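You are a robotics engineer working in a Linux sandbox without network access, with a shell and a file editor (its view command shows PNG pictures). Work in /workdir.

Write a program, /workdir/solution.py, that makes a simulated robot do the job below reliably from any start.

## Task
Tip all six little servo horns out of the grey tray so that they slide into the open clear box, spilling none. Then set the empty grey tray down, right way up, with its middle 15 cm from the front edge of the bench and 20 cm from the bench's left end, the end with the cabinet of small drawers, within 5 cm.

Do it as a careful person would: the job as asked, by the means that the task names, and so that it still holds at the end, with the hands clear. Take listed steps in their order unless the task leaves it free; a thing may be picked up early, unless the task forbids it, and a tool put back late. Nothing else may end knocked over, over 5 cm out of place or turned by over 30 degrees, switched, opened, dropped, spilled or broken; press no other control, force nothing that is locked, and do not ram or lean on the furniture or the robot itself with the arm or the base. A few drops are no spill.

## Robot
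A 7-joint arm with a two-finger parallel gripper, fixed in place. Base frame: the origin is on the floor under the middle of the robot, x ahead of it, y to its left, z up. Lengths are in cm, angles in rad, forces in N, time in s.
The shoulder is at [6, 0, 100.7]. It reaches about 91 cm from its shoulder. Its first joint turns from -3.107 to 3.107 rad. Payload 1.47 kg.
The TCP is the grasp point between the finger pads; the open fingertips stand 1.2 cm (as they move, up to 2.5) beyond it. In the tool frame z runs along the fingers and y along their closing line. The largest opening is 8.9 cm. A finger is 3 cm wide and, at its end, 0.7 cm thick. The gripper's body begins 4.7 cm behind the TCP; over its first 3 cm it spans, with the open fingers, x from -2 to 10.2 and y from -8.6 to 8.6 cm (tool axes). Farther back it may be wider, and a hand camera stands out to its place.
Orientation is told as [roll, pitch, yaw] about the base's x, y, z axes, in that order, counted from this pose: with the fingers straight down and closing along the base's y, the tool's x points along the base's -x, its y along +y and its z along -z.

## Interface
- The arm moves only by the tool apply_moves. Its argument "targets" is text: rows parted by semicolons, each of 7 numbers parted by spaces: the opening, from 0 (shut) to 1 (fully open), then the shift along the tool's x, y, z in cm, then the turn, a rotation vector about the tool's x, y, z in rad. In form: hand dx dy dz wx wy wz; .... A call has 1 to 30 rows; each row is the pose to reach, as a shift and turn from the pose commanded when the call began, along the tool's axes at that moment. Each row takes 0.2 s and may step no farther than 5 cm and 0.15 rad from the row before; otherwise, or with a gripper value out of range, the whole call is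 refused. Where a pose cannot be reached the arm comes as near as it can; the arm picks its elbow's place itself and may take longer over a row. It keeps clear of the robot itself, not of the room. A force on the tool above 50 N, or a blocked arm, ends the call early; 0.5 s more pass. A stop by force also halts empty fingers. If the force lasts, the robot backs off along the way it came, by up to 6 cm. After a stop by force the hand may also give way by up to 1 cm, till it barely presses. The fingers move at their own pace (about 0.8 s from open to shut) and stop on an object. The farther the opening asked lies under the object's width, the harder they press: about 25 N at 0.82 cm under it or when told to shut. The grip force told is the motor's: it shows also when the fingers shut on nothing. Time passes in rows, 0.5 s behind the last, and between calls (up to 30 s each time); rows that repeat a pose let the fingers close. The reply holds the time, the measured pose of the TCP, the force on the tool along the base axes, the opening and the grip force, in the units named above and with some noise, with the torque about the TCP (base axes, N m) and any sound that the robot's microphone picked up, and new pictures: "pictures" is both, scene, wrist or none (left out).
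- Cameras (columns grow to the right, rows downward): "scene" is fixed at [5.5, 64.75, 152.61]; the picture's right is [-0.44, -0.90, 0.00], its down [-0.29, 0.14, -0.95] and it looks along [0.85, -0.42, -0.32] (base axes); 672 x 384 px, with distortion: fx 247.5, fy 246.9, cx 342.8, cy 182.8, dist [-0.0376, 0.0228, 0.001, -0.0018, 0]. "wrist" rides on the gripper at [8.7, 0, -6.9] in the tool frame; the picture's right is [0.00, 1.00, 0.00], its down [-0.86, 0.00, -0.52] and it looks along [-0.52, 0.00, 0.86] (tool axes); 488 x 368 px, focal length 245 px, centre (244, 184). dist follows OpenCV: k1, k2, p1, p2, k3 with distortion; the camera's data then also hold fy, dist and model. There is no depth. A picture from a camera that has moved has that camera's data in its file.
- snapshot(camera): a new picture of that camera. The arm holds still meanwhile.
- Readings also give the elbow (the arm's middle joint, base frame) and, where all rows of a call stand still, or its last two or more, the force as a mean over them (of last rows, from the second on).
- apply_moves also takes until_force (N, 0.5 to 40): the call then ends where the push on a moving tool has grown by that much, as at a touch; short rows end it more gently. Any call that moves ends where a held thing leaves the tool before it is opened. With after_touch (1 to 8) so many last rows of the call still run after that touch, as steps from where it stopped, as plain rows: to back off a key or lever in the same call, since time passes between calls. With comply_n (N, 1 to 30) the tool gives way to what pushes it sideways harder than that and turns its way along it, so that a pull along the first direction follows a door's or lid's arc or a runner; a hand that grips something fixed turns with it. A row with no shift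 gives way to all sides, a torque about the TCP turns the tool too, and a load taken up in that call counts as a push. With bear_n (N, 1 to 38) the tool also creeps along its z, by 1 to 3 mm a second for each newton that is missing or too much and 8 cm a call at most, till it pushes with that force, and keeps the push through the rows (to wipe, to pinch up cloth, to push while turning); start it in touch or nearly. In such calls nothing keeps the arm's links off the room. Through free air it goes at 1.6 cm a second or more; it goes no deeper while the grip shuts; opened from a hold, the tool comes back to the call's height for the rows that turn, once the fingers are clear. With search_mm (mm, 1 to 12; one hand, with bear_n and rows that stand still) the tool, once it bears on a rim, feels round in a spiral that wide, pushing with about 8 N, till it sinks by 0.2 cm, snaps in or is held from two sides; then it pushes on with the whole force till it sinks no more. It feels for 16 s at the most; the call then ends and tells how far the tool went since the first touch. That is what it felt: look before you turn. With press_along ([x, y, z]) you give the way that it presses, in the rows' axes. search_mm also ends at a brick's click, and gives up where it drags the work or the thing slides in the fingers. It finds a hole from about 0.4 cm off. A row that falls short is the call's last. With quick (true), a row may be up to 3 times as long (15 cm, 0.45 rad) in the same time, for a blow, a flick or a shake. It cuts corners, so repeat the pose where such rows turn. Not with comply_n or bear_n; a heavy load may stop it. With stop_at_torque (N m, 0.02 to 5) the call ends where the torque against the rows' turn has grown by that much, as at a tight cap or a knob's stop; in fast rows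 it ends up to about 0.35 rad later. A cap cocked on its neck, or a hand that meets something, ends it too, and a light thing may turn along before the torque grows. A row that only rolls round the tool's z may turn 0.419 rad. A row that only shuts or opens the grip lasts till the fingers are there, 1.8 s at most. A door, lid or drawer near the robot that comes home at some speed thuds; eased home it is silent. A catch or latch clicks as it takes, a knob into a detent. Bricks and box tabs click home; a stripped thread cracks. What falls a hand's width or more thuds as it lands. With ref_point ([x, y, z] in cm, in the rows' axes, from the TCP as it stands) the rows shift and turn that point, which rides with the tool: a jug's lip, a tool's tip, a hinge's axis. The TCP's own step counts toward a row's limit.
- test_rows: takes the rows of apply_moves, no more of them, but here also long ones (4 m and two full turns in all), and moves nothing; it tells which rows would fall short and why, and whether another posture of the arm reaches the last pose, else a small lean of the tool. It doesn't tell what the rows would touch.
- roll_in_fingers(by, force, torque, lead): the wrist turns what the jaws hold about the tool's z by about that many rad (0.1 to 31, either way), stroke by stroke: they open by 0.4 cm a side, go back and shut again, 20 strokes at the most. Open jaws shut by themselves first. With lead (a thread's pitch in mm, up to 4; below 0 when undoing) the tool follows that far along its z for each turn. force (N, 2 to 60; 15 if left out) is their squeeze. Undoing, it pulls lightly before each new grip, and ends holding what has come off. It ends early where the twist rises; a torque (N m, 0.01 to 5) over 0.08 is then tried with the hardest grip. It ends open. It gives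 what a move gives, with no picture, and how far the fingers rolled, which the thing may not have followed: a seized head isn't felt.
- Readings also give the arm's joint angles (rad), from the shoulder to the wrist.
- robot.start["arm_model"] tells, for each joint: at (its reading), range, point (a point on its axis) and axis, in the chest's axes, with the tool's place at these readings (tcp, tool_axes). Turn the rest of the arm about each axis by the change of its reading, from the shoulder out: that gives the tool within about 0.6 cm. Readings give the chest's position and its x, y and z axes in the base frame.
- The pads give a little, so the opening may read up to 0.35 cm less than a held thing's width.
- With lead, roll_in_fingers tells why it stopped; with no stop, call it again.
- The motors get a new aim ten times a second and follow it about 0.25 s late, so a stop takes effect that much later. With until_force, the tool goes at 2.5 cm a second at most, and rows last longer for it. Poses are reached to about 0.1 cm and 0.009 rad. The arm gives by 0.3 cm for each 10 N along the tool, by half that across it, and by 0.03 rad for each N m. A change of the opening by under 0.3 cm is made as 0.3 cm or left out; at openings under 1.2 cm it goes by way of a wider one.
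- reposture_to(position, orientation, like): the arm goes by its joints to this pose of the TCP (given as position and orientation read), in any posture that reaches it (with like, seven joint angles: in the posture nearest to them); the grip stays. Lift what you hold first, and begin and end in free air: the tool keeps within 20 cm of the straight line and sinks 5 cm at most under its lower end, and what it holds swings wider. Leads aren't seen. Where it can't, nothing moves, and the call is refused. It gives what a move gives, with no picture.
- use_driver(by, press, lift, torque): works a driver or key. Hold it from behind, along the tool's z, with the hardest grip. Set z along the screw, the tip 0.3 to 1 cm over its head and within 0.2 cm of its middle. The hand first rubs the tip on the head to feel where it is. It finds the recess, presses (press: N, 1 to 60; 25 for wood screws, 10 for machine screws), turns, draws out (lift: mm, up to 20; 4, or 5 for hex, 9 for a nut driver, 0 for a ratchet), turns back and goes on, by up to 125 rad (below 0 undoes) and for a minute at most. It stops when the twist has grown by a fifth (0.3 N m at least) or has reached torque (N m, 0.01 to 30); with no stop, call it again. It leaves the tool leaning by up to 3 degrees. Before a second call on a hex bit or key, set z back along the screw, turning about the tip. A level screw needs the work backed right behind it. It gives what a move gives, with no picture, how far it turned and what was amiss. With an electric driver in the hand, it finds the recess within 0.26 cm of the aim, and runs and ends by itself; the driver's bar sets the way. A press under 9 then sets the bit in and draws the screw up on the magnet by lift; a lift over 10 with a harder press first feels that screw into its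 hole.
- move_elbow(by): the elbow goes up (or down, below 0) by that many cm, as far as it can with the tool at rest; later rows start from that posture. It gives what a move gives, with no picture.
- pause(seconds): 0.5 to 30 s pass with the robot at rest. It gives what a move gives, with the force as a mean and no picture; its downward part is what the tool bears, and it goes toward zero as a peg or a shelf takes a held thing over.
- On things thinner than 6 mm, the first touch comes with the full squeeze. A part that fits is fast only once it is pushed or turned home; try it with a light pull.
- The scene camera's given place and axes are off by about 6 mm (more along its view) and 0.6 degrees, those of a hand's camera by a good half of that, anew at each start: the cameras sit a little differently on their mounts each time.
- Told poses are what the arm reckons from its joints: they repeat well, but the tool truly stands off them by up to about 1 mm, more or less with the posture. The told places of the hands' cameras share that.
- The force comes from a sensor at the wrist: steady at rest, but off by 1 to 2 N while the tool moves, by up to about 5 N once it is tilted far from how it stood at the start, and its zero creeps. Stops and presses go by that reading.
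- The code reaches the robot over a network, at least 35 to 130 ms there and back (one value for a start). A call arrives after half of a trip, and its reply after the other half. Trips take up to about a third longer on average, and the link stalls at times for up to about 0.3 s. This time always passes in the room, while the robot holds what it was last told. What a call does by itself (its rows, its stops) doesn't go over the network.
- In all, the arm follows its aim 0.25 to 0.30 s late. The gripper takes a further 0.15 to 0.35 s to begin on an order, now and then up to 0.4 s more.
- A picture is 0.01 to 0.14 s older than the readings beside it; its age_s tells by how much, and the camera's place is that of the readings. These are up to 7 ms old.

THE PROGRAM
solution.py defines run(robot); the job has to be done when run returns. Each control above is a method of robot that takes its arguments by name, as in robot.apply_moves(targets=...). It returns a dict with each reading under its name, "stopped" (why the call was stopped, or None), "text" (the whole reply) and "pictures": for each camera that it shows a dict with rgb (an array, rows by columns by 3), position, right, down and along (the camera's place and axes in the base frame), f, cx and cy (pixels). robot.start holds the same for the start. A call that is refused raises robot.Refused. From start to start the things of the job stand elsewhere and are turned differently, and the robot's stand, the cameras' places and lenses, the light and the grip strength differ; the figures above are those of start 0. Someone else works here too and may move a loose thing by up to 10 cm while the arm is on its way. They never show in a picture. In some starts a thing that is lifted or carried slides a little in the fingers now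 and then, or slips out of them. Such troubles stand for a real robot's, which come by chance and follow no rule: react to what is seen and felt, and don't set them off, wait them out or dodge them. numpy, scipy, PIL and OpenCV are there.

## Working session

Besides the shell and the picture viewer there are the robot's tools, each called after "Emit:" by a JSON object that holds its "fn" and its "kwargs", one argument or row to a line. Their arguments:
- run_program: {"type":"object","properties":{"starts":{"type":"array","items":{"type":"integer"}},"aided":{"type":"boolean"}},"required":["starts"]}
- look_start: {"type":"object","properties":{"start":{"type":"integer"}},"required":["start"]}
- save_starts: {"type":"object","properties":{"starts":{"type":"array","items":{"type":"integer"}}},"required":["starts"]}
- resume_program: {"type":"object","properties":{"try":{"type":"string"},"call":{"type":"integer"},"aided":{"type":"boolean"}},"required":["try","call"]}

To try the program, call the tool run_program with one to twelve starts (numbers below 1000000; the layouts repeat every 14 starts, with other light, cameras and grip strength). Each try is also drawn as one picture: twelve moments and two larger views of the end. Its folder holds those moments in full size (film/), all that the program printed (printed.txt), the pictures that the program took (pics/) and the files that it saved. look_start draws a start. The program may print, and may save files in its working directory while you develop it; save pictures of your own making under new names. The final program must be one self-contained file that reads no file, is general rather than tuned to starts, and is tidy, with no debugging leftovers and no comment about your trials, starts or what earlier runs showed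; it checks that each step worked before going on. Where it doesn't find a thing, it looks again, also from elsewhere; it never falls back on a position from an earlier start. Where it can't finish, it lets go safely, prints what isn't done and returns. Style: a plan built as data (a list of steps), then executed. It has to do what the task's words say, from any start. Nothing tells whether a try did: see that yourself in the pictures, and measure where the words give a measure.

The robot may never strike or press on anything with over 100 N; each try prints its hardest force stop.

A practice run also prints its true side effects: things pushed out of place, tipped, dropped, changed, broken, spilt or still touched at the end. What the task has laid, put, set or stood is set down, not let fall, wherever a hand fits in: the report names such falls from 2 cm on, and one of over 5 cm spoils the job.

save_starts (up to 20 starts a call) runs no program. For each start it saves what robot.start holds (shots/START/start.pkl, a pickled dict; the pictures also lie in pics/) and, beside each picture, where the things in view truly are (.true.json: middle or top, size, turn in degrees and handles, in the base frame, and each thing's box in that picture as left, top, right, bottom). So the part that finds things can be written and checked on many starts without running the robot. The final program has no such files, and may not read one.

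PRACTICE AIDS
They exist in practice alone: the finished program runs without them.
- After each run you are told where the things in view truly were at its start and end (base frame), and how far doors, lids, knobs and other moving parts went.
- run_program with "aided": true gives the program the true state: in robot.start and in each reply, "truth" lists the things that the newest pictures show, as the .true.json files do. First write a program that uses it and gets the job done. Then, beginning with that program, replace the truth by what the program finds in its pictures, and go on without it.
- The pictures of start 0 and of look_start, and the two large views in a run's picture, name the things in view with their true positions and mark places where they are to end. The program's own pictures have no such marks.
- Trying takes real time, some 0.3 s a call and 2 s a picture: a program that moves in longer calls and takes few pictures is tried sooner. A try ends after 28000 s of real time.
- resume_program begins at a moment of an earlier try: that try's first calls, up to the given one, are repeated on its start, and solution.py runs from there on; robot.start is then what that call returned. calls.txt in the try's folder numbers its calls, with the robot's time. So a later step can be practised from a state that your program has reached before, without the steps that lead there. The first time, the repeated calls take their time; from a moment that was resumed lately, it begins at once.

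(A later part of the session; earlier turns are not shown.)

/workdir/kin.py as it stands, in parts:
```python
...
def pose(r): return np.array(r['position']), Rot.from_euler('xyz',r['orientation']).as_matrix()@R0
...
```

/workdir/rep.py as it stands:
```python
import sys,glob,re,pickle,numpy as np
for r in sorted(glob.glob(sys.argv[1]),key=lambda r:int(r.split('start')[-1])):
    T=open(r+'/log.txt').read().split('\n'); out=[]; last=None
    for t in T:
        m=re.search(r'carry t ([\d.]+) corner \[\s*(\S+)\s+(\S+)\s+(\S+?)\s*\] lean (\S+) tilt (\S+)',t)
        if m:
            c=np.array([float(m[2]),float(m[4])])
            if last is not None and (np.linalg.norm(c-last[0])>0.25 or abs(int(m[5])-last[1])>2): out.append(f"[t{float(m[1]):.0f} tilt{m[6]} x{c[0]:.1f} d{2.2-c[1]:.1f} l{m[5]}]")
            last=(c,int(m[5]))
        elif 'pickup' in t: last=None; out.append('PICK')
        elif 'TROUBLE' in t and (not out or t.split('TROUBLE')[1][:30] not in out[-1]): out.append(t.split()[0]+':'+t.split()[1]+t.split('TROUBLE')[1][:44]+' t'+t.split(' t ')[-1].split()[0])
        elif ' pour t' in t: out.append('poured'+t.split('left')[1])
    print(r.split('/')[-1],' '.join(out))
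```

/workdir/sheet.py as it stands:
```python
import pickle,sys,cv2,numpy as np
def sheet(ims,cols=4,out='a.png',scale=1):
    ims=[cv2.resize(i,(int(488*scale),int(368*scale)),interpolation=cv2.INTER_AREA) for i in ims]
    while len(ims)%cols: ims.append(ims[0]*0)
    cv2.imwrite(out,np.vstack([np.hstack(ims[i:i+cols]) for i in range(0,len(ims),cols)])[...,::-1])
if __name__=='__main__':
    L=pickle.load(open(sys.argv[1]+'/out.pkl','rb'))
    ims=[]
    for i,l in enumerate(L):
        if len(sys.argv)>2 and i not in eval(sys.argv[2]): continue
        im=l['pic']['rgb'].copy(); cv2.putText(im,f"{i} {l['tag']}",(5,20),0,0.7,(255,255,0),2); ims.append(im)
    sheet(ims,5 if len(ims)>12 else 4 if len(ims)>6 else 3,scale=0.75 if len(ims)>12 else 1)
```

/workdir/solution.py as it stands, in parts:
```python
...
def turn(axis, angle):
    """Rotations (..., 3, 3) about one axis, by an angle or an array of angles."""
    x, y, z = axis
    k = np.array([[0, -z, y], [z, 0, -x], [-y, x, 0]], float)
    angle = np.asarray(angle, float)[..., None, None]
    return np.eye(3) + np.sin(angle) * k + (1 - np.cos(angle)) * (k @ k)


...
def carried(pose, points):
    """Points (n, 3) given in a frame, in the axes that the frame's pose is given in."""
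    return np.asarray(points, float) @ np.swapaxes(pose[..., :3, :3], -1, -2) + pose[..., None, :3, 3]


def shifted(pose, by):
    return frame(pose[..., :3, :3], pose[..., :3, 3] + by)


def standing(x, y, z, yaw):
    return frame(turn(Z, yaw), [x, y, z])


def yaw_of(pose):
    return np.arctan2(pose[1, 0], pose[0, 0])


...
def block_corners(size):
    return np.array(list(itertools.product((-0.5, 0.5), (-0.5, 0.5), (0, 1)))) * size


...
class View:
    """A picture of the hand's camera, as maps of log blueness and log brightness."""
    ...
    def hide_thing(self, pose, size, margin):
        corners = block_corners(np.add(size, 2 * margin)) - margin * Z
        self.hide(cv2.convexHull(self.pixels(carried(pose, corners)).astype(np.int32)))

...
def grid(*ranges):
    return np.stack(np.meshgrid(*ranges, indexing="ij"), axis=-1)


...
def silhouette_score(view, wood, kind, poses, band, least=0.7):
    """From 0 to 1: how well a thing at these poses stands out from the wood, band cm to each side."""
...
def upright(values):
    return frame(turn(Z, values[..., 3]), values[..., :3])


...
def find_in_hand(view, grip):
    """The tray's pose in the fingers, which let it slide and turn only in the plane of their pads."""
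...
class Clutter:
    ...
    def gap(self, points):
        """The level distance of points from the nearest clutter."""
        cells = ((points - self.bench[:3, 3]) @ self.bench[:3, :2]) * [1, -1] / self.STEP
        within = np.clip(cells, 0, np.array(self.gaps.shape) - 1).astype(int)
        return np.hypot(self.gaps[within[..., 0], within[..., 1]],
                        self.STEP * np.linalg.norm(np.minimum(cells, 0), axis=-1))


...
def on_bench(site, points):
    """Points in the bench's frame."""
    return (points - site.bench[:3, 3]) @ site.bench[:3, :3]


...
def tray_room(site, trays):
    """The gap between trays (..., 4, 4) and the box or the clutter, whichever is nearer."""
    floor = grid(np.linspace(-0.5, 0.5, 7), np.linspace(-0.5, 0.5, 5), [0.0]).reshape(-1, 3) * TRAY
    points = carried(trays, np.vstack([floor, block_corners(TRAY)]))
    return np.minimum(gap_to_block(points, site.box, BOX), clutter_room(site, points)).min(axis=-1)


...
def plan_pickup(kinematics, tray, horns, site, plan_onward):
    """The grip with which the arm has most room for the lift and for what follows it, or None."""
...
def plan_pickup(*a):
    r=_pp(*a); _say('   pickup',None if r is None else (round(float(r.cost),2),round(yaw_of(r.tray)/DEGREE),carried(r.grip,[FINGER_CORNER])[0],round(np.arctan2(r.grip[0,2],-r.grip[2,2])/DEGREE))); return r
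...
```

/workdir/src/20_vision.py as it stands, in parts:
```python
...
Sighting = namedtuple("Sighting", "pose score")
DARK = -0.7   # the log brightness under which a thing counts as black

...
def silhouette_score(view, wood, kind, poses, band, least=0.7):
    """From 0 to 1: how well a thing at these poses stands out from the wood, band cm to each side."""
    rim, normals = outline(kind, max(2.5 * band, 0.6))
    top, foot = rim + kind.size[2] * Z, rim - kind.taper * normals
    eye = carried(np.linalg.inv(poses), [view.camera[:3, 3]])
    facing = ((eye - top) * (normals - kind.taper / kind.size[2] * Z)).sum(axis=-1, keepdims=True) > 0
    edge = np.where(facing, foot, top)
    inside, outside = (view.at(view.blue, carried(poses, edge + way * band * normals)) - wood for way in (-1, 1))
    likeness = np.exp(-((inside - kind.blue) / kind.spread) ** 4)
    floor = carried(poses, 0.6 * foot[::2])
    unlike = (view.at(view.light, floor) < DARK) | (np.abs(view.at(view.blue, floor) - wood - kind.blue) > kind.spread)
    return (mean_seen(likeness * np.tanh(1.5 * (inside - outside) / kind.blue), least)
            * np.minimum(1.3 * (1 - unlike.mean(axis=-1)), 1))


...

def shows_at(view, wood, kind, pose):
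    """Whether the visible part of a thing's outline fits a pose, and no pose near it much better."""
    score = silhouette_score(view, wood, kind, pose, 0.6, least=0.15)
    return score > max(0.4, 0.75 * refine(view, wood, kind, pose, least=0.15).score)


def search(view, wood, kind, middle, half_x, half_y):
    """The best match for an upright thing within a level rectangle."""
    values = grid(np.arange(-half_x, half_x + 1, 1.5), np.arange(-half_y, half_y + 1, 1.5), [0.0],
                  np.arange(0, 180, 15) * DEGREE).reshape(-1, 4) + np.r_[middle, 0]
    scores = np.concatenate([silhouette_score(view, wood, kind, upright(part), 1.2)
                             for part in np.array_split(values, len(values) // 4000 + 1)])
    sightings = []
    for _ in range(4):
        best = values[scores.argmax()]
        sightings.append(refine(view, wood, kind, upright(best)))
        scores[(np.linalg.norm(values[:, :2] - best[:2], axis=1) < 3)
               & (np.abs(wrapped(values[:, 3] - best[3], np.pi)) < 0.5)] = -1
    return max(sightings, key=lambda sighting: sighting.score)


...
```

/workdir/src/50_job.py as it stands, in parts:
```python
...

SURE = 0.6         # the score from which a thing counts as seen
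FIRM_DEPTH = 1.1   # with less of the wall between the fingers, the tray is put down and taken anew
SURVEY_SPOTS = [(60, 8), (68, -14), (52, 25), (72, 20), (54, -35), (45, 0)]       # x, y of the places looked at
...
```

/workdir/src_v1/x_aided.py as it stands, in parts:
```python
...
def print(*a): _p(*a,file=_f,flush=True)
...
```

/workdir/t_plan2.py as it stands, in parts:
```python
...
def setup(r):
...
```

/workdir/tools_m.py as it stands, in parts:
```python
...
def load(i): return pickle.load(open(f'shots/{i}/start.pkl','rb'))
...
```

View /workdir/a.png

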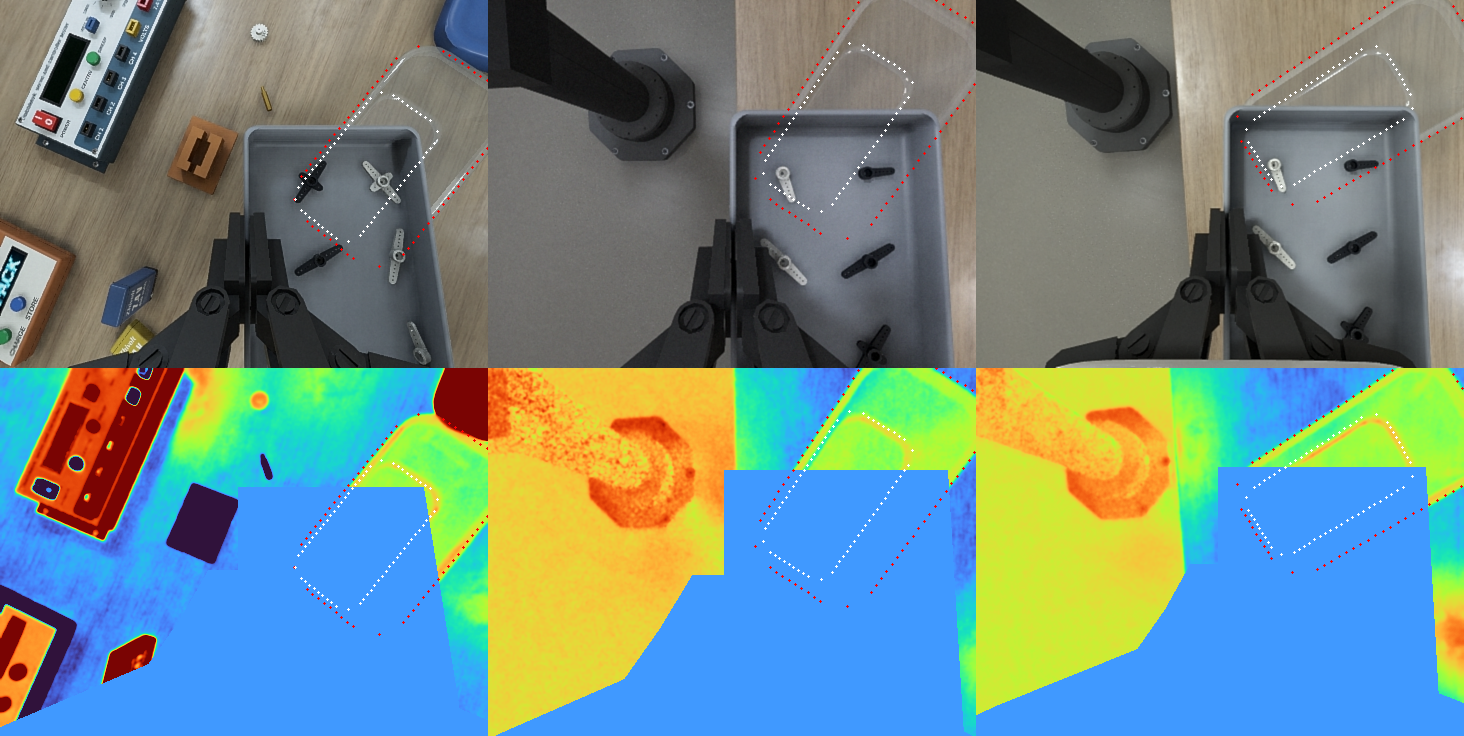

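```bash
cd /workdir && cat > t_box2.py <<'P'
import pickle,sys,glob,numpy as np
import solution as S
from multiprocessing import Pool
np.set_printoptions(precision=2,suppress=True,linewidth=170)
off=S.grid([-.3,0,.3],[-.3,0,.3],[0.],[-.03,0,.03]).reshape(-1,4)
def sc(v,wood,b,band):
    return S.silhouette_score(v,wood,S.BOX_KIND,S.upright(np.r_[b[:3,3],S.yaw_of(b)]+off),band,0.15).max()
def one(r):
    L=pickle.load(open(r+'/out.pkl','rb')); out=[]
    for i,l in enumerate(L):
        if 'pour' in l['tag'] and 'pour' not in L[i-1]['tag']:
            v=S.View(l['pic'],l['tool'],l['mount']); t=S.find_in_hand(v,l['first_grip']).pose
            v.hide_thing(t,S.TRAY,0.2); box=l['box']
            v.blue[v.blue>l['wood']+0.45]=np.nan
            out.append([[sc(v,l['wood'],box,band)]+[sc(v,l['wood'],S.shifted(box,d*S.turn(S.Z,np.radians(a))@S.X),band) for d in (2.5,4,6,9) for a in range(0,360,20)] for band in (0.15,0.25,0.4)])
    return out
with Pool(2) as p: A=np.array(sum(p.map(one,sorted(glob.glob(sys.argv[1]))),[]))
for k in range(3):
    print(np.sort(A[:,k,0])); print([(t,round((A[:,k,1:]>t).mean(),3)) for t in (0.4,0.5,0.55,0.6,0.65,0.7)])
P
python3 t_box2.py 'runs/00[78]_*'
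```

```text
[0.55 0.63 0.64 0.69 0.69 0.7  0.71 0.72 0.73 0.74 0.74 0.74 0.79 0.79 0.79 0.82 0.83 0.88 0.88 0.88 0.88 0.88 0.9 ]
[(0.4, np.float64(0.048)), (0.5, np.float64(0.027)), (0.55, np.float64(0.023)), (0.6, np.float64(0.021)), (0.65, np.float64(0.018)), (0.7, np.float64(0.013))]
[0.69 0.71 0.72 0.74 0.81 0.82 0.83 0.83 0.83 0.84 0.84 0.85 0.86 0.86 0.87 0.88 0.91 0.92 0.94 0.94 0.94 0.94 0.94]
[(0.4, np.float64(0.062)), (0.5, np.float64(0.042)), (0.55, np.float64(0.032)), (0.6, np.float64(0.027)), (0.65, np.float64(0.023)), (0.7, np.float64(0.018))]
[0.74 0.74 0.75 0.77 0.82 0.83 0.83 0.85 0.86 0.87 0.88 0.89 0.89 0.9  0.9  0.91 0.93 0.93 0.93 0.94 0.94 0.94 0.94]
[(0.4, np.float64(0.08)), (0.5, np.float64(0.045)), (0.55, np.float64(0.038)), (0.6, np.float64(0.03)), (0.65, np.float64(0.023)), (0.7, np.float64(0.021))]
```

```bash
cd /workdir && python3 - <<'P'
p='src/20_vision.py'; s=open(p).read()
old=s[s.index('def shows_at'):s.index('def search')]
s=s.replace(old,'''def shows_at(view, wood, kind, pose):
    """Whether the visible part of a mostly hidden thing's outline fits a pose."""
    offsets = grid([-0.3, 0, 0.3], [-0.3, 0, 0.3], [0.0], [-0.03, 0, 0.03]).reshape(-1, 4)
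    poses = upright(np.r_[pose[:3, 3], yaw_of(pose)] + offsets)
    return silhouette_score(view, wood, kind, poses, 0.4, least=0.15).max() > SURE


''')
s=s.replace('''    likeness = np.exp(''','''    outside[outside > 0.45] = np.nan   # an edge before something blue tells nothing
    likeness = np.exp(''')
s=s.replace('''DARK = -0.7   # the log''','''SURE = 0.6    # the score from which a thing counts as seen
DARK = -0.7   # the log''')
open(p,'w').write(s)
p='src/50_job.py'; s=open(p).read()
s=s.replace("SURE = 0.6         # the score from which a thing counts as seen\n","")
open(p,'w').write(s)
P
bash build.sh dbg; python3 t_box.py 'runs/00[78]_*' | cut -c50- | sort | uniq -c | sort -rn | awk '{print $5,$6,$7,$8,$9,$10,$11,$12,$13}' | head -30 | tr '\n' ';'; python3 t_search.py 'runs/008_*'
```

```text
missed moves [2, 1, 0, 0]   ;missed moves [0, 0, 0, 0]   ;missed moves [0, 0, 0, 0]   ;missed moves [0, 0, 0, 0]   ;missed moves [2, 1, 1, 1]   ;missed moves [2, 0, 1, 0]   ;missed moves [1, 0, 1, 0]   ;missed moves [2, 2, 1, 1]   ;missed moves [2, 1, 1, 1]   ;missed moves [1, 1, 0, 0]   ;missed moves [0, 0, 0, 0]   ;missed moves [4, 1, 1, 1]   ;missed moves [3, 1, 1, 0]   ;missed moves [2, 2, 0, 0]   ;missed moves [2, 1, 1, 0]   ;missed moves [2, 0, 1, 0]   ;missed moves [2, 1, 0, 0]   ;missed moves [1, 1, 0, 0]   ;missed moves [2, 1, 1, 1]   ;missed moves [2, 0, 0, 0]   ;missed moves [1, 1, 1, 1]   ;        ;008_start12    | 0.69 e  0.3 false 0.49 | 0.67 e  0.7 false 0.36 | 0.89 e  0.5 false 0.28 | 0.64 e  0.4 false 0.21
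008_start13    | 0.91 e  0.2 false 0.49 | 0.84 e  0.2 false 0.34 | 0.81 e  0.1 false 0.27 | 0.92 e  0.2 false 0.23
008_start14    | 0.90 e  0.6 false 0.52 | 0.79 e  0.7 false 0.30 | 0.80 e  0.8 false 0.29 | 0.93 e  0.5 false 0.30
008_start15    | 0.90 e  0.3 false 0.47 | 0.79 e  0.2 false 0.37 | 0.81 e  0.3 false 0.33 | 0.71 e  0.3 false 0.18
008_start16    | 0.91 e  0.5 false 0.16 | 0.83 e  0.5 false 0.50 | 0.88 e  0.3 false 0.15 | 0.84 e  0.4 false 0.20
008_start17    | 0.88 e  0.4 false 0.49 | 0.72 e  0.3 false 0.28 | 0.88 e  0.5 false 0.31 | 0.90 e  0.3 false 0.26
008_start18    | 0.89 e  0.1 false 0.47 | 0.80 e  0.3 false 0.32 | 0.84 e  0.3 false 0.33 | 0.91 e  0.2 false 0.20
008_start19    | 0.89 e  0.5 false 0.46 | 0.85 e  0.5 false 0.36 | 0.80 e  0.5 false 0.32 | 0.93 e  0.3 false 0.24
008_start20    | 0.88 e  0.2 false 0.45 | 0.71 e  0.3 false 0.26 | 0.89 e  0.5 false 0.20 | 0.90 e  0.4 false 0.23
008_start21    | 0.90 e  0.1 false 0.54 | 0.77 e  0.0 false 0.23 | 0.86 e  0.2 false 0.23 | 0.85 e  0.2 false 0.22
008_start22    | 0.92 e  0.6 false 0.12 | 0.87 e  0.8 false 0.51 | 0.68 e  0.6 false 0.14 | 0.63 e  0.7 false 0.28
008_start7     | 0.89 e  0.4 false 0.41 | 0.77 e  0.6 false 0.29 | 0.84 e  0.3 false 0.23 | 0.85 e  0.3 false 0.21
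```

Emit:
{"fn": "run_program", "kwargs": {
  "starts": [4,11,14,18,22,23,24,25,26,27,28,29],
  "aided": true
}}

```text
start 4: the program ran to its end; ended at 146 s after 101 calls; force stops 0; side effects: none; picture: runs/009_start4/film.png
truly, at the start (base frame, cm): horn tray middle [63.4, -9.1, 81.1], turned -68.0 degrees; spares box middle [67.9, -29.1, 83.0], turned 73.0 degrees; double servo horn middle [61.4, -9.9, 80.6], turned -23.0 degrees; cross servo horn middle [63.1, -14.2, 80.6], turned 2.0 degrees; double servo horn middle [65.4, -8.3, 80.6], turned 52.0 degrees; cross servo horn middle [67.2, -12.5, 80.6], turned 77.0 degrees; workbench front strip top [62.5, -60.0, 80.0], turned -90.0 degrees
truly, at the end (base frame, cm): horn tray middle [65.3, 9.9, 81.1], turned -73.0 degrees; spares box middle [67.9, -29.1, 83.0], turned 73.0 degrees; workbench front strip top [62.5, -60.0, 80.0], turned -90.0 degrees; battery pack middle [80.8, -4.2, 80.7], turned -104.0 degrees; battery pack middle [84.4, 3.9, 80.7], turned -81.0 degrees; battery pack middle [83.5, -10.0, 82.9], turned -80.0 degrees; parts scale middle [89.0, 17.5, 80.9], turned -90.0 degrees; battery charger middle [97.0, -4.0, 82.5], turned -90.0 degrees
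truly, parts that move: parts scale tare button slides from 0 (shut) to 2 (open) mm: -0 at the start, -0 to -0 on the way, -0 at the end; tester power switch turns from 0 (shut) to 24 (open) degrees: -0 at the start, -0 to -0 on the way, -0 at the end; centre button slides from 0 (shut) to 2 (open) mm: -0 at the start, -0 to -0 on the way, -0 at the end; store button slides from 0 (shut) to 2 (open) mm: -0 at the start, -0 to -0 on the way, -0 at the end; sweep button slides from 0 (shut) to 2 (open) mm: -0 at the start, -0 to -0 on the way, -0 at the end; pulse knob turns from 0 (shut) to 270 (open) degrees: 67.5 at the start, 67.5 to 67.5 on the way, 67.5 at the end; charge button slides from 0 (shut) to 2 (open) mm: -0 at the start, -0 to -0 on the way, -0 at the end
Could not set the tray down in its place: stopped in row 4: the held thing left the tool; the commanded pose is now the measured one.
Could not pick up the tray: the tray is no longer where it was.
Done: the tray stands empty in its place, and horns lie in the box.

start 11: the program ran to its end; ended at 125 s after 87 calls; force stops 0; side effects: none; picture: runs/009_start11/film.png
truly, at the start (base frame, cm): horn tray middle [67.6, -10.6, 81.1], turned -171.0 degrees; spares box middle [60.6, -34.4, 83.0], turned -9.0 degrees; cross servo horn middle [62.7, -9.2, 80.6], turned -101.0 degrees; cross servo horn middle [63.4, -13.5, 80.6], turned -26.0 degrees; workbench front strip top [62.5, -60.0, 80.0], turned -90.0 degrees
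truly, at the end (base frame, cm): horn tray middle [65.4, 9.4, 81.1], turned -129.0 degrees; spares box middle [60.6, -34.4, 83.0], turned -9.0 degrees; cross servo horn middle [59.2, -33.0, 80.6], turned 70.0 degrees; double servo horn middle [61.3, -33.4, 80.7], turned 70.0 degrees; cross servo horn middle [61.2, -31.9, 80.6], turned -35.0 degrees; workbench front strip top [62.5, -60.0, 80.0], turned -90.0 degrees; battery pack middle [80.8, -4.2, 80.7], turned -104.0 degrees; battery pack middle [84.4, 3.9, 80.7], turned -81.0 degrees; battery pack middle [83.5, -10.0, 82.9], turned -80.0 degrees; parts scale middle [89.0, 17.5, 80.9], turned -90.0 degrees; battery charger middle [97.0, -4.0, 82.5], turned -90.0 degrees
truly, parts that move: parts scale tare button slides from 0 (shut) to 2 (open) mm: -0 at the start, -0 to -0 on the way, -0 at the end; pulse knob turns from 0 (shut) to 270 (open) degrees: 67.5 at the start, 67.5 to 67.5 on the way, 67.5 at the end; centre button slides from 0 (shut) to 2 (open) mm: -0 at the start, -0 to -0 on the way, -0 at the end; tester power switch turns from 0 (shut) to 24 (open) degrees: -0 at the start, -0 to -0 on the way, -0 at the end
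Could not set the tray down in its place: stopped in row 7: the held thing left the tool; the commanded pose is now the measured one.
Done: the tray stands empty in its place, and horns lie in the box.

start 14: the program ran to its end; ended at 146 s after 95 calls; force stops 0; side effects: none; picture: runs/009_start14/film.png
truly, at the start (base frame, cm): horn tray middle [58.9, -7.1, 81.1], turned -93.0 degrees; spares box middle [59.1, -26.9, 83.0], turned -152.0 degrees; cross servo horn middle [56.4, -11.6, 80.6], turned -23.0 degrees; cross servo horn middle [60.8, -11.8, 80.6], turned 52.0 degrees
truly, at the end (base frame, cm): horn tray middle [60.5, 13.8, 81.1], turned -75.0 degrees; spares box middle [59.1, -26.9, 83.0], turned -152.0 degrees; double servo horn middle [57.8, -25.3, 80.6], turned -102.0 degrees; cross servo horn middle [56.0, -27.5, 80.6], turned -143.0 degrees; double servo horn middle [57.1, -28.3, 80.6], turned 92.0 degrees; cross servo horn middle [60.1, -24.4, 80.6], turned 43.0 degrees; battery pack middle [75.8, 0.8, 80.7], turned -104.0 degrees; battery pack middle [79.4, 8.9, 80.7], turned -81.0 degrees; battery pack middle [78.5, -5.0, 82.9], turned -80.0 degrees; parts scale middle [84.0, 22.5, 80.9], turned -90.0 degrees; battery charger middle [92.0, 1.0, 82.5], turned -90.0 degrees; servo holder middle [78.5, -19.0, 80.8], turned -90.0 degrees
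truly, parts that move: parts scale tare button slides from 0 (shut) to 2 (open) mm: -0 at the start, -0 to -0 on the way, -0 at the end; store button slides from 0 (shut) to 2 (open) mm: -0 at the start, -0 to -0 on the way, -0 at the end; charge button slides from 0 (shut) to 2 (open) mm: -0 at the start, -0 to -0 on the way, -0 at the end; tester power switch turns from 0 (shut) to 24 (open) degrees: -0 at the start, -0 to -0 on the way, -0 at the end; pulse knob turns from 0 (shut) to 270 (open) degrees: 67.5 at the start, 67.5 to 67.5 on the way, 67.5 at the end; centre button slides from 0 (shut) to 2 (open) mm: -0 at the start, -0 to -0 on the way, -0 at the end
Could not set the tray down in its place: the tray has slid in the fingers.
Done: the tray stands empty in its place, and horns lie in the box.

start 18: the program ran to its end; ended at 140 s after 93 calls; force stops 0; side effects: none; picture: runs/009_start18/film.png
truly, at the start (base frame, cm): horn tray middle [63.4, -9.1, 81.1], turned -68.0 degrees; spares box middle [67.9, -29.1, 83.0], turned 73.0 degrees; double servo horn middle [61.4, -9.9, 80.6], turned -23.0 degrees; cross servo horn middle [63.1, -14.2, 80.6], turned 2.0 degrees; double servo horn middle [65.4, -8.3, 80.6], turned 52.0 degrees; cross servo horn middle [67.2, -12.5, 80.6], turned 77.0 degrees; workbench front strip top [62.5, -60.0, 80.0], turned -90.0 degrees
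truly, at the end (base frame, cm): horn tray middle [65.5, 9.5, 81.1], turned -73.0 degrees; spares box middle [67.9, -29.1, 83.0], turned 73.0 degrees; workbench front strip top [62.5, -60.0, 80.0], turned -90.0 degrees; parts scale tare button middle [80.4, 12.0, 81.9], slid to -0.0 (shut 0.0, open 0.2); battery pack middle [80.8, -4.2, 80.7], turned -104.0 degrees; battery pack middle [84.4, 3.9, 80.7], turned -81.0 degrees; battery pack middle [83.5, -10.0, 82.9], turned -80.0 degrees; parts scale middle [89.0, 17.5, 80.9], turned -90.0 degrees; battery charger middle [97.0, -4.0, 82.5], turned -90.0 degrees
truly, parts that move: parts scale tare button slides from 0 (shut) to 2 (open) mm: -0 at the start, -0 to -0 on the way, -0 at the end; pulse knob turns from 0 (shut) to 270 (open) degrees: 67.5 at the start, 67.5 to 67.5 on the way, 67.5 at the end; tester power switch turns from 0 (shut) to 24 (open) degrees: -0 at the start, -0 to -0 on the way, -0 at the end; centre button slides from 0 (shut) to 2 (open) mm: -0 at the start, -0 to -0 on the way, -0 at the end; store button slides from 0 (shut) to 2 (open) mm: -0 at the start, -0 to -0 on the way, -0 at the end; sweep button slides from 0 (shut) to 2 (open) mm: -0 at the start, -0 to -0 on the way, -0 at the end; charge button slides from 0 (shut) to 2 (open) mm: -0 at the start, -0 to -0 on the way, -0 at the end
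Could not pick up the tray: the tray has slid in the fingers.
Done: the tray stands empty in its place, and horns lie in the box.

start 22: the program ran to its end; ended at 174 s after 121 calls; force stops 0; side effects: none; picture: runs/009_start22/film.png
truly, at the start (base frame, cm): horn tray middle [71.4, -1.3, 81.1], turned -5.0 degrees; spares box middle [58.6, -21.9, 83.0], turned -90.0 degrees; workbench front strip top [67.5, -55.0, 80.0], turned -90.0 degrees
truly, at the end (base frame, cm): horn tray middle [70.0, 15.4, 81.1], turned -65.0 degrees; spares box middle [58.6, -21.9, 83.0], turned -90.0 degrees; cross servo horn middle [57.5, -21.9, 81.0], turned -155.0 degrees; workbench front strip top [67.5, -55.0, 80.0], turned -90.0 degrees; battery pack middle [89.4, 9.0, 80.7], turned -81.0 degrees; battery pack middle [85.8, 0.8, 80.7], turned -104.0 degrees; battery pack middle [88.5, -5.0, 82.9], turned -80.0 degrees; parts scale middle [94.0, 22.5, 80.9], turned -90.0 degrees; battery charger middle [102.0, 1.0, 82.5], turned -90.0 degrees
truly, parts that move: parts scale tare button slides from 0 (shut) to 2 (open) mm: -0 at the start, -0 to -0 on the way, -0 at the end; pulse knob turns from 0 (shut) to 270 (open) degrees: 67.5 at the start, 67.5 to 67.5 on the way, 67.5 at the end; centre button slides from 0 (shut) to 2 (open) mm: -0 at the start, -0 to -0 on the way, -0 at the end; charge button slides from 0 (shut) to 2 (open) mm: -0 at the start, -0 to -0 on the way, -0 at the end; store button slides from 0 (shut) to 2 (open) mm: -0 at the start, -0 to -0 on the way, -0 at the end
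Could not tip the horns into the box: the box does not show where it was.
Could not set the tray down in its place: stopped in row 8: the held thing left the tool; the commanded pose is now the measured one.
Done: the tray stands empty in its place, and horns lie in the box.

start 23: the program ran to its end; ended at 87 s after 63 calls; force stops 0; side effects: none; picture: runs/009_start23/film.png
truly, at the start (base frame, cm): horn tray middle [65.4, 10.3, 81.1], turned 6.0 degrees; spares box middle [63.9, -12.3, 83.0], turned -81.0 degrees
truly, at the end (base frame, cm): horn tray middle [64.9, 19.8, 81.1], turned -64.0 degrees; spares box middle [63.9, -12.3, 83.0], turned -81.0 degrees; cross servo horn middle [63.2, -12.7, 81.0], turned -61.0 degrees; double servo horn middle [62.4, -13.6, 80.6], turned 180.0 degrees; cross servo horn middle [61.3, -11.9, 80.6], turned -72.0 degrees; battery pack middle [80.8, 5.8, 80.7], turned -104.0 degrees; battery pack middle [84.4, 14.0, 80.7], turned -81.0 degrees; battery pack middle [83.5, 0.0, 82.9], turned -80.0 degrees; parts scale middle [89.0, 27.5, 80.9], turned -90.0 degrees; battery charger middle [97.0, 6.0, 82.5], turned -90.0 degrees
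truly, parts that move: parts scale tare button slides from 0 (shut) to 2 (open) mm: -0 at the start, -0 to -0 on the way, -0 at the end; store button slides from 0 (shut) to 2 (open) mm: -0 at the start, -0 to -0 on the way, -0 at the end; charge button slides from 0 (shut) to 2 (open) mm: -0 at the start, -0 to -0 on the way, -0 at the end; centre button slides from 0 (shut) to 2 (open) mm: -0 at the start, -0 to -0 on the way, -0 at the end; tester power switch turns from 0 (shut) to 24 (open) degrees: -0 at the start, -0 to -0 on the way, -0 at the end; sweep button slides from 0 (shut) to 2 (open) mm: -0 at the start, -0 to -0 on the way, -0 at the end; pulse knob turns from 0 (shut) to 270 (open) degrees: 67.5 at the start, 67.5 to 67.5 on the way, 67.5 at the end
Done: the tray stands empty in its place, and horns lie in the box.

start 24: the program ran to its end; ended at 97 s after 63 calls; force stops 0; side effects: none; picture: runs/009_start24/film.png
truly, at the start (base frame, cm): horn tray middle [66.6, 4.0, 81.1], turned -108.0 degrees; spares box middle [67.0, -14.7, 83.0], turned 85.0 degrees; double servo horn middle [64.5, 4.7, 80.6], turned -63.0 degrees; cross servo horn middle [63.1, 0.3, 80.6], turned -38.0 degrees; cross servo horn middle [67.3, -1.1, 80.6], turned 37.0 degrees; workbench front strip top [62.5, -50.0, 80.0], turned -90.0 degrees
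truly, at the end (base frame, cm): horn tray middle [65.2, 19.7, 81.1], turned 140.0 degrees; battery pack middle [80.8, 5.8, 80.7], turned -104.0 degrees; battery pack middle [84.4, 13.9, 80.7], turned -81.0 degrees; parts scale middle [89.0, 27.5, 80.9], turned -90.0 degrees; battery charger middle [97.0, 6.0, 82.5], turned -90.0 degrees
truly, parts that move: parts scale tare button slides from 0 (shut) to 2 (open) mm: -0 at the start, -0 to -0 on the way, -0 at the end; store button slides from 0 (shut) to 2 (open) mm: -0 at the start, -0 to -0 on the way, -0 at the end; centre button slides from 0 (shut) to 2 (open) mm: -0 at the start, -0 to -0 on the way, -0 at the end; tester power switch turns from 0 (shut) to 24 (open) degrees: -0 at the start, -0 to -0 on the way, -0 at the end; sweep button slides from 0 (shut) to 2 (open) mm: -0 at the start, -0 to -0 on the way, -0 at the end; pulse knob turns from 0 (shut) to 270 (open) degrees: 67.5 at the start, 67.5 to 67.5 on the way, 67.5 at the end; charge button slides from 0 (shut) to 2 (open) mm: -0 at the start, -0 to -0 on the way, -0 at the end
Done: the tray stands empty in its place, and horns lie in the box.

start 25: the program ran to its end; ended at 92 s after 63 calls; force stops 0; side effects: none; picture: runs/009_start25/film.png
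truly, at the start (base frame, cm): horn tray middle [67.6, -10.6, 81.1], turned -171.0 degrees; spares box middle [60.6, -34.4, 83.0], turned -9.0 degrees; cross servo horn middle [62.7, -9.2, 80.6], turned -101.0 degrees; cross servo horn middle [63.4, -13.5, 80.6], turned -26.0 degrees; workbench front strip top [62.5, -60.0, 80.0], turned -90.0 degrees
truly, at the end (base frame, cm): horn tray middle [65.8, 9.7, 81.1], turned -129.0 degrees; spares box middle [60.6, -34.4, 83.0], turned -9.0 degrees; workbench front strip top [62.5, -60.0, 80.0], turned -90.0 degrees; battery pack middle [84.4, 4.0, 80.7], turned -81.0 degrees; parts scale middle [89.0, 17.5, 80.9], turned -90.0 degrees; battery charger middle [97.0, -4.0, 82.5], turned -90.0 degrees
truly, parts that move: parts scale tare button slides from 0 (shut) to 2 (open) mm: -0 at the start, -0 to -0 on the way, -0 at the end; centre button slides from 0 (shut) to 2 (open) mm: -0 at the start, -0 to -0 on the way, -0 at the end; tester power switch turns from 0 (shut) to 24 (open) degrees: -0 at the start, -0 to -0 on the way, -0 at the end
Done: the tray stands empty in its place, and horns lie in the box.

start 26: the program ran to its end; ended at 93 s after 64 calls; force stops 0; side effects: none; picture: runs/009_start26/film.png
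truly, at the start (base frame, cm): horn tray middle [54.5, 16.2, 81.1], turned -99.0 degrees; spares box middle [61.8, -3.5, 83.0], turned 97.0 degrees; single servo horn middle [53.1, 20.5, 80.6], turned -79.0 degrees; double servo horn middle [52.3, 16.5, 80.6], turned -54.0 degrees; cross servo horn middle [51.6, 12.0, 80.6], turned -29.0 degrees; single servo horn middle [58.0, 20.4, 80.6], turned -4.0 degrees; double servo horn middle [56.7, 15.9, 80.6], turned 21.0 degrees; cross servo horn middle [56.0, 11.3, 80.6], turned 46.0 degrees; workbench front strip top [62.5, -50.0, 80.0], turned -90.0 degrees
truly, at the end (base frame, cm): horn tray middle [65.2, 18.7, 81.1], turned -90.0 degrees; spares box middle [61.8, -3.5, 83.0], turned 97.0 degrees; single servo horn middle [60.5, 1.3, 80.6], turned -88.0 degrees; double servo horn middle [59.9, -5.4, 80.6], turned -125.0 degrees; cross servo horn middle [60.7, -7.5, 80.6], turned 9.0 degrees; single servo horn middle [64.1, -1.6, 80.6], turned 142.0 degrees; double servo horn middle [61.4, -3.3, 80.6], turned -9.0 degrees; cross servo horn middle [62.2, -2.4, 80.6], turned 106.0 degrees; workbench front strip top [62.5, -50.0, 80.0], turned -90.0 degrees; battery pack middle [80.8, 5.8, 80.7], turned -104.0 degrees; battery pack middle [84.4, 13.9, 80.7], turned -81.0 degrees; parts scale middle [89.0, 27.5, 80.9], turned -90.0 degrees; battery charger middle [97.0, 6.0, 82.5], turned -90.0 degrees; servo holder middle [83.5, -14.0, 80.8], turned -90.0 degrees
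truly, parts that move: parts scale tare button slides from 0 (shut) to 2 (open) mm: -0 at the start, -0 to -0 on the way, -0 at the end; store button slides from 0 (shut) to 2 (open) mm: -0 at the start, -0 to -0 on the way, -0 at the end; charge button slides from 0 (shut) to 2 (open) mm: -0 at the start, -0 to -0 on the way, -0 at the end; centre button slides from 0 (shut) to 2 (open) mm: -0 at the start, -0 to -0 on the way, -0 at the end
Done: the tray stands empty in its place, and horns lie in the box.

start 27: the program ran to its end; ended at 94 s after 63 calls; force stops 0; side effects: none; picture: runs/009_start27/film.png
truly, at the start (base frame, cm): horn tray middle [66.8, 1.2, 81.1], turned -50.0 degrees; spares box middle [67.3, -23.6, 83.0], turned 14.0 degrees; cross servo horn middle [68.1, -3.7, 80.6], turned 20.0 degrees; workbench front strip top [62.5, -55.0, 80.0], turned -90.0 degrees
truly, at the end (base frame, cm): horn tray middle [65.8, 14.1, 81.1], turned 74.0 degrees; spares box middle [67.3, -23.6, 83.0], turned 14.0 degrees; workbench front strip top [62.5, -55.0, 80.0], turned -90.0 degrees; battery pack middle [80.8, 0.8, 80.7], turned -104.0 degrees; battery pack middle [84.4, 8.9, 80.7], turned -81.0 degrees; parts scale middle [89.0, 22.5, 80.9], turned -90.0 degrees; battery charger middle [97.0, 1.0, 82.5], turned -90.0 degrees
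truly, parts that move: parts scale tare button slides from 0 (shut) to 2 (open) mm: -0 at the start, -0 to -0 on the way, -0 at the end; pulse knob turns from 0 (shut) to 270 (open) degrees: 67.5 at the start, 67.5 to 67.5 on the way, 67.5 at the end; sweep button slides from 0 (shut) to 2 (open) mm: -0 at the start, -0 to -0 on the way, -0 at the end; store button slides from 0 (shut) to 2 (open) mm: -0 at the start, -0 to -0 on the way, -0 at the end; charge button slides from 0 (shut) to 2 (open) mm: -0 at the start, -0 to -0 on the way, -0 at the end; centre button slides from 0 (shut) to 2 (open) mm: -0 at the start, -0 to -0 on the way, -0 at the end; tester power switch turns from 0 (shut) to 24 (open) degrees: -0 at the start, -0 to -0 on the way, -0 at the end
Done: the tray stands empty in its place, and horns lie in the box.

start 28: the program ran to its end; ended at 142 s after 95 calls; force stops 0; side effects: none; picture: runs/009_start28/film.png
truly, at the start (base frame, cm): horn tray middle [58.9, -7.1, 81.1], turned -93.0 degrees; spares box middle [59.1, -26.9, 83.0], turned -152.0 degrees; double servo horn middle [56.7, -7.0, 80.6], turned -48.0 degrees; cross servo horn middle [56.4, -11.6, 80.6], turned -23.0 degrees; cross servo horn middle [60.8, -11.8, 80.6], turned 52.0 degrees; workbench front strip top [57.5, -55.0, 80.0], turned -90.0 degrees
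truly, at the end (base frame, cm): horn tray middle [60.4, 13.6, 81.1], turned -75.0 degrees; spares box middle [59.1, -26.9, 83.0], turned -152.0 degrees; workbench front strip top [57.5, -55.0, 80.0], turned -90.0 degrees; battery pack middle [75.8, 0.8, 80.7], turned -104.0 degrees; battery pack middle [79.4, 8.9, 80.7], turned -81.0 degrees; parts scale middle [84.0, 22.5, 80.9], turned -90.0 degrees; battery charger middle [92.0, 1.0, 82.5], turned -90.0 degrees
truly, parts that move: parts scale tare button slides from 0 (shut) to 2 (open) mm: -0 at the start, -0 to -0 on the way, -0 at the end; store button slides from 0 (shut) to 2 (open) mm: -0 at the start, -0 to -0 on the way, -0 at the end; charge button slides from 0 (shut) to 2 (open) mm: -0 at the start, -0 to -0 on the way, -0 at the end; centre button slides from 0 (shut) to 2 (open) mm: -0 at the start, -0 to -0 on the way, -0 at the end
Could not set the tray down in its place: the tray has slid in the fingers.
Done: the tray stands empty in its place, and horns lie in the box.

start 29: the program ran to its end; ended at 92 s after 63 calls; force stops 0; side effects: none; picture: runs/009_start29/film.png
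truly, at the start (base frame, cm): horn tray middle [65.0, -2.0, 81.1], turned 0.0 degrees; spares box middle [57.3, -14.6, 83.0], turned -173.0 degrees; cross servo horn middle [69.6, -4.2, 80.6], turned 70.0 degrees; workbench front strip top [62.5, -60.0, 80.0], turned -90.0 degrees
truly, at the end (base frame, cm): horn tray middle [65.9, 9.2, 81.1], turned -57.0 degrees; spares box middle [57.3, -14.6, 83.0], turned -173.0 degrees; single servo horn middle [61.8, -14.6, 80.5], turned 73.0 degrees; double servo horn middle [57.2, -15.7, 80.6], turned -82.0 degrees; cross servo horn middle [58.4, -15.9, 80.6], turned 120.0 degrees; single servo horn middle [55.5, -12.4, 80.7], turned 7.0 degrees; double servo horn middle [54.0, -16.5, 80.6], turned -113.0 degrees; cross servo horn middle [56.4, -17.3, 80.6], turned -18.0 degrees; workbench front strip top [62.5, -60.0, 80.0], turned -90.0 degrees; parts scale tare button middle [80.4, 12.0, 81.9], slid to -0.0 (shut 0.0, open 0.2); battery pack middle [80.8, -4.2, 80.7], turned -104.0 degrees; battery pack middle [84.4, 4.0, 80.7], turned -81.0 degrees; battery pack middle [83.5, -10.0, 82.9], turned -80.0 degrees; parts scale middle [89.0, 17.5, 80.9], turned -90.0 degrees; battery charger middle [97.0, -4.0, 82.5], turned -90.0 degrees
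truly, parts that move: parts scale tare button slides from 0 (shut) to 2 (open) mm: -0 at the start, -0 to -0 on the way, -0 at the end; store button slides from 0 (shut) to 2 (open) mm: -0 at the start, -0 to -0 on the way, -0 at the end; charge button slides from 0 (shut) to 2 (open) mm: -0 at the start, -0 to -0 on the way, -0 at the end; pulse knob turns from 0 (shut) to 270 (open) degrees: 67.5 at the start, 67.5 to 67.5 on the way, 67.5 at the end
Done: the tray stands empty in its place, and horns lie in the box.
```

```bash
cd /workdir && python3 rep.py 'runs/009_*'
```

```text
009_start4 PICK [t62 tilt119 x-0.3 d2.1 l42] poured 0 21:carry stopped in row 4: the held thing left the t t72.3 PICK 27:pick_up the tray is no longer where it was t 90.7 t t90.7 PICK
009_start11 PICK [t46 tilt11 x-0.7 d1.2 l46] poured 0 21:carry stopped in row 7: the held thing left the t t70.7 PICK [t106 tilt1 x0.1 d1.3 l44]
009_start14 PICK [t52 tilt30 x-0.8 d1.6 l35] poured 0 [t73 tilt19 x-1.3 d1.0 l33] 21:carry the tray has slid in the fingers t 72.7 tcp t72.7 PICK [t127 tilt0 x0.0 d1.3 l44]
009_start18 PICK 12:carry the tray has slid in the fingers t 44.6 tcp t44.6 PICK [t108 tilt120 x-0.3 d1.9 l42] [t113 tilt49 x-0.8 d1.8 l41] poured 0
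009_start22 PICK [t40 tilt1 x0.4 d1.2 l35] 14:check_box the box does not show where it was t 45.1 t t45.1 [t49 tilt2 x0.3 d0.7 l32] PICK [t106 tilt121 x-0.3 d1.7 l34] [t111 tilt48 x-1.1 d1.6 l31] poured 0 33:carry stopped in row 8: the held thing left the t t117.5 PICK
009_start23 PICK poured 0
009_start24 PICK poured 0
009_start25 PICK poured 0 [t71 tilt21 x-0.9 d1.4 l45] [t74 tilt2 x-0.9 d1.0 l46]
009_start26 PICK poured 0
009_start27 PICK poured 0
009_start28 PICK [t48 tilt10 x-0.6 d1.3 l35] poured 0 [t70 tilt20 x-0.8 d0.9 l35] 21:carry the tray has slid in the fingers t 70.3 tcp t70.3 PICK
009_start29 PICK poured 0
```

```bash
cd /workdir && for i in 4 11 22; do grep -A1 "carry TROUBLE stopped" runs/009_start$i/log.txt | head -1 | sed 's/.*measured one//'; done; grep -B1 -A1 "slid" runs/009_start18/log.txt | head -3 | cut -c1-150; python3 - <<'P'
import pickle,cv2
from sheet import sheet
ims=[]
for r,idx in (('009_start4',[20,21]),('009_start11',[20,21]),('009_start22',[13,32,33]),('009_start18',[11])):
    L=pickle.load(open(f'runs/{r}/out.pkl','rb'))
    for i in idx:
        im=L[i]['pic']['rgb'].copy(); cv2.putText(im,f"{r} {i}",(5,20),0,0.7,(255,255,0),2); ims.append(im)
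        print(r,i,[(t['centre'],t['yaw'],t['tilt']) for t in L[i]['truth'] if t['name']=='horn tray'])
sheet(ims,4,scale=0.8)
P
```

```text
 t 72.3 tcp [71.65  4.24 91.55] q [ 0.24  0.63 -0.01  1.41 -0.65  1.11  1.93]
 t 70.7 tcp [67.6   1.17 88.5 ] q [-0.54  0.43  0.48  1.96  0.91  0.55 -1.78]
 t 117.5 tcp [73.77 17.68 87.4 ] q [ 0.48  0.86 -0.14  1.14 -0.45  1.11  1.62]
12 carry t 44.6 corner [0.37 4.76 1.78] lean 45 tilt 0 z 80.2 w 0.32 err [-0.01  0.07  0.09]
12 carry TROUBLE the tray has slid in the fingers t 44.6 tcp [67.69 -6.95 84.79] q [ 0.31  0.57 -0.27  1.8  -0.93  0.78  1.97]
12 pick_up TROUBLE the tray has slid in the fingers t 44.6 tcp [67.69 -6.95 84.79] q [ 0.31  0.57 -0.27  1.8  -0.93  0.78  1.97]
009_start4 20 [([68.9, -3.1, 92.5], -79.0, 19)]
009_start4 21 [([68.7, 0.3, 81.1], -73.0, 0)]
009_start11 20 [([63.1, -12.0, 92.5], -131.0, 20)]
009_start11 21 [([64.5, -1.6, 81.1], -129.0, 0)]
009_start22 13 [([65.5, -14.7, 91.1], -95.0, 10)]
009_start22 32 [([70.5, 2.6, 92.4], -86.0, 19)]
009_start22 33 [([70.3, 11.0, 81.1], -66.0, 0)]
009_start18 11 [([63.4, -9.1, 81.2], -68.0, 1)]
```

View /workdir/a.png

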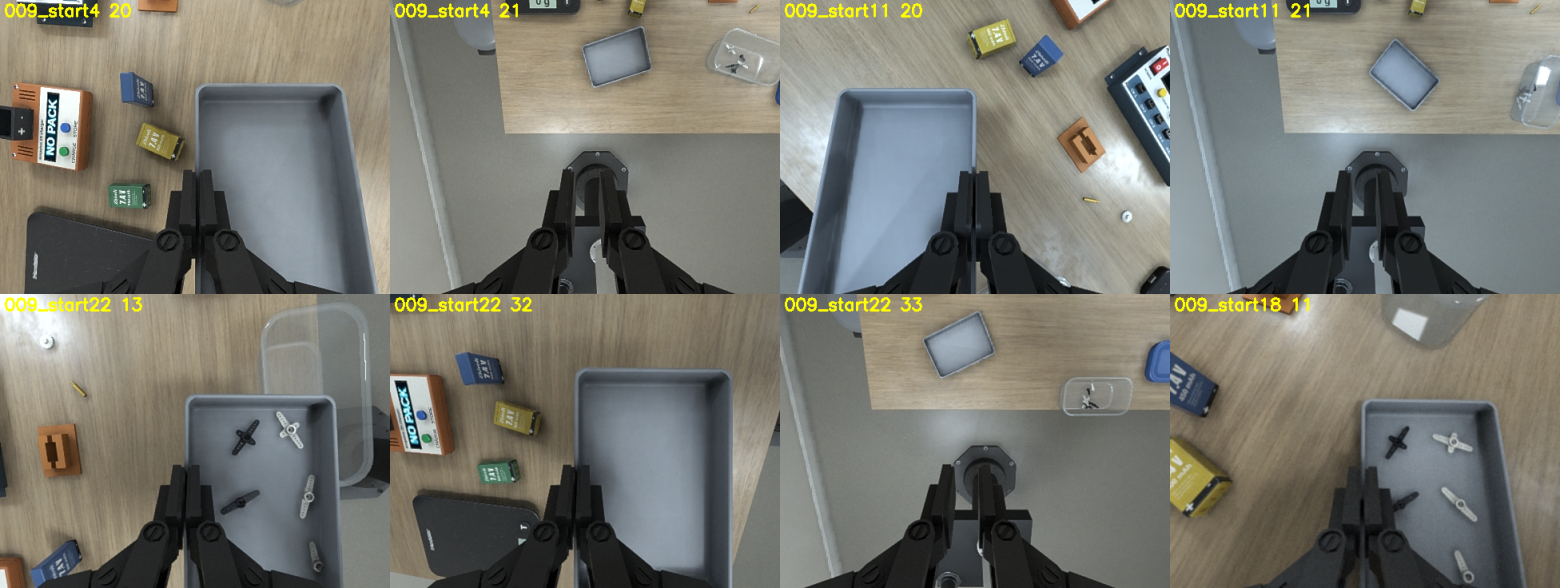

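```bash
cd /workdir && cat > verify.py <<'P'
import pickle,sys,glob,numpy as np
import solution as S
for r in sorted(sum([glob.glob(a) for a in sys.argv[1:]],[])):
    L=pickle.load(open(r+'/out.pkl','rb')); H={}; box=None
    k=max([i for i,l in enumerate(L) if 'pour' in l['tag']],default=None)
    if k is None: continue
    best=[]
    for l in L[k:]:
        b=[t for t in l['truth'] if t['name']=='spares box']; h=[t['centre'] for t in l['truth'] if 'servo horn' in t['name']]
        if b and len(h)>=len(best): best=h; box=b[0]
    P=S.carried(np.linalg.inv(S.standing(*box['centre'][:2],80,np.radians(box['yaw']))),best) if best else np.zeros((0,3))
    print(r[5:],len(P),int((np.abs(P[:,:2])<[7.5,4]).all(1).sum()),end=' | ')
P
python3 verify.py 'runs/00[789]_*'; echo
cat > t_stress.py <<'P'
import sys,numpy as np
import solution as S
from t_plan2 import setup,R
from multiprocessing import Pool
np.set_printoptions(precision=1,suppress=True,linewidth=190)
def one(r):
    K,tray0,site0=setup(r); rng=np.random.default_rng(hash(r)%1000); out=[]; n=0; fails=[0,0,0]
    while n<int(sys.argv[1]):
        d=lambda: np.r_[rng.uniform(-10,10,2),0]
        tray=S.shifted(tray0,d())@S.standing(0,0,0,rng.uniform(-3,3)); box=site0.box if n%2 else S.shifted(site0.box,d())@S.standing(0,0,0,rng.uniform(-3,3))
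        site=site0._replace(box=box)
        if S.tray_room(site,tray)<0.5 or S.on_bench(site,tray[:3,3])[0]<4 or S.on_bench(site,box[:3,3])[0]<3.5 or site.clutter.gap(S.carried(box,S.block_corners(S.BOX))).min()<0.3: continue
        n+=1
        p=S.plan_pickup(K,tray,np.zeros((0,3)),site,S.plan_pour)
        e=S.plan_pickup(K,tray,np.zeros((0,3)),site,S.plan_to_goal)
        if e is None: fails[1]+=1
        if p is None:
            fails[0]+=1; f=S.plan_pickup(K,tray,np.zeros((0,3)),site,S.plan_to_free_place)
            out.append(f"   tray {tray[:2,3]} {np.degrees(S.yaw_of(tray)):.0f} box {box[:2,3]} {np.degrees(S.yaw_of(box)):.0f} edge {site.bench[0,3]:.0f} empty {e is not None} free {f is not None}")
    return '\n'.join([f"{r[5:]} {fails}"]+out)
with Pool(2) as p: print('\n'.join(p.map(one,R)))
P
OMP_NUM_THREADS=1 python3 t_stress.py 20
```

```text
007_start1 6 6 | 007_start10 6 6 | 007_start11 6 6 | 007_start2 6 6 | 007_start3 6 6 | 007_start4 6 6 | 007_start5 6 6 | 007_start6 6 6 | 007_start8 6 6 | 007_start9 6 6 | 008_start12 6 6 | 008_start13 6 6 | 008_start14 6 6 | 008_start15 6 6 | 008_start16 6 6 | 008_start17 6 6 | 008_start18 6 6 | 008_start19 6 6 | 008_start20 6 6 | 008_start21 6 6 | 008_start22 6 6 | 008_start7 6 6 | 009_start11 6 6 | 009_start14 6 6 | 009_start18 6 6 | 009_start22 6 6 | 009_start23 6 6 | 009_start24 6 6 | 009_start25 6 6 | 009_start26 6 6 | 009_start27 6 6 | 009_start28 6 6 | 009_start29 6 6 | 009_start4 6 6 | 
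008_start14 [0, 0, 0]
008_start15 [0, 0, 0]
008_start16 [2, 1, 0]
   tray [75.1  0.8] 75 box [ 67.2 -11.1] 173 edge 56 empty False free False
   tray [66.5  8.3] 96 box [ 80.4 -15.6] 87 edge 56 empty True free True
008_start17 [0, 0, 0]
008_start18 [0, 0, 0]
008_start19 [1, 0, 0]
   tray [55.3 -4.6] -94 box [ 74.9 -32. ] -94 edge 51 empty True free True
008_start20 [0, 0, 0]
008_start21 [0, 0, 0]
008_start22 [1, 0, 0]
   tray [78.4 -9. ] -126 box [ 64.9 -14. ] 107 edge 55 empty True free True
007_start9 [0, 0, 0]
007_start10 [1, 1, 0]
   tray [75.7 -5.7] 133 box [ 60.6 -15.4] 49 edge 50 empty False free False
007_start11 [0, 0, 0]
008_start12 [0, 0, 0]
008_start13 [1, 0, 0]
   tray [68.3  6.3] 62 box [ 75.9 -30.7] -81 edge 50 empty True free True
```

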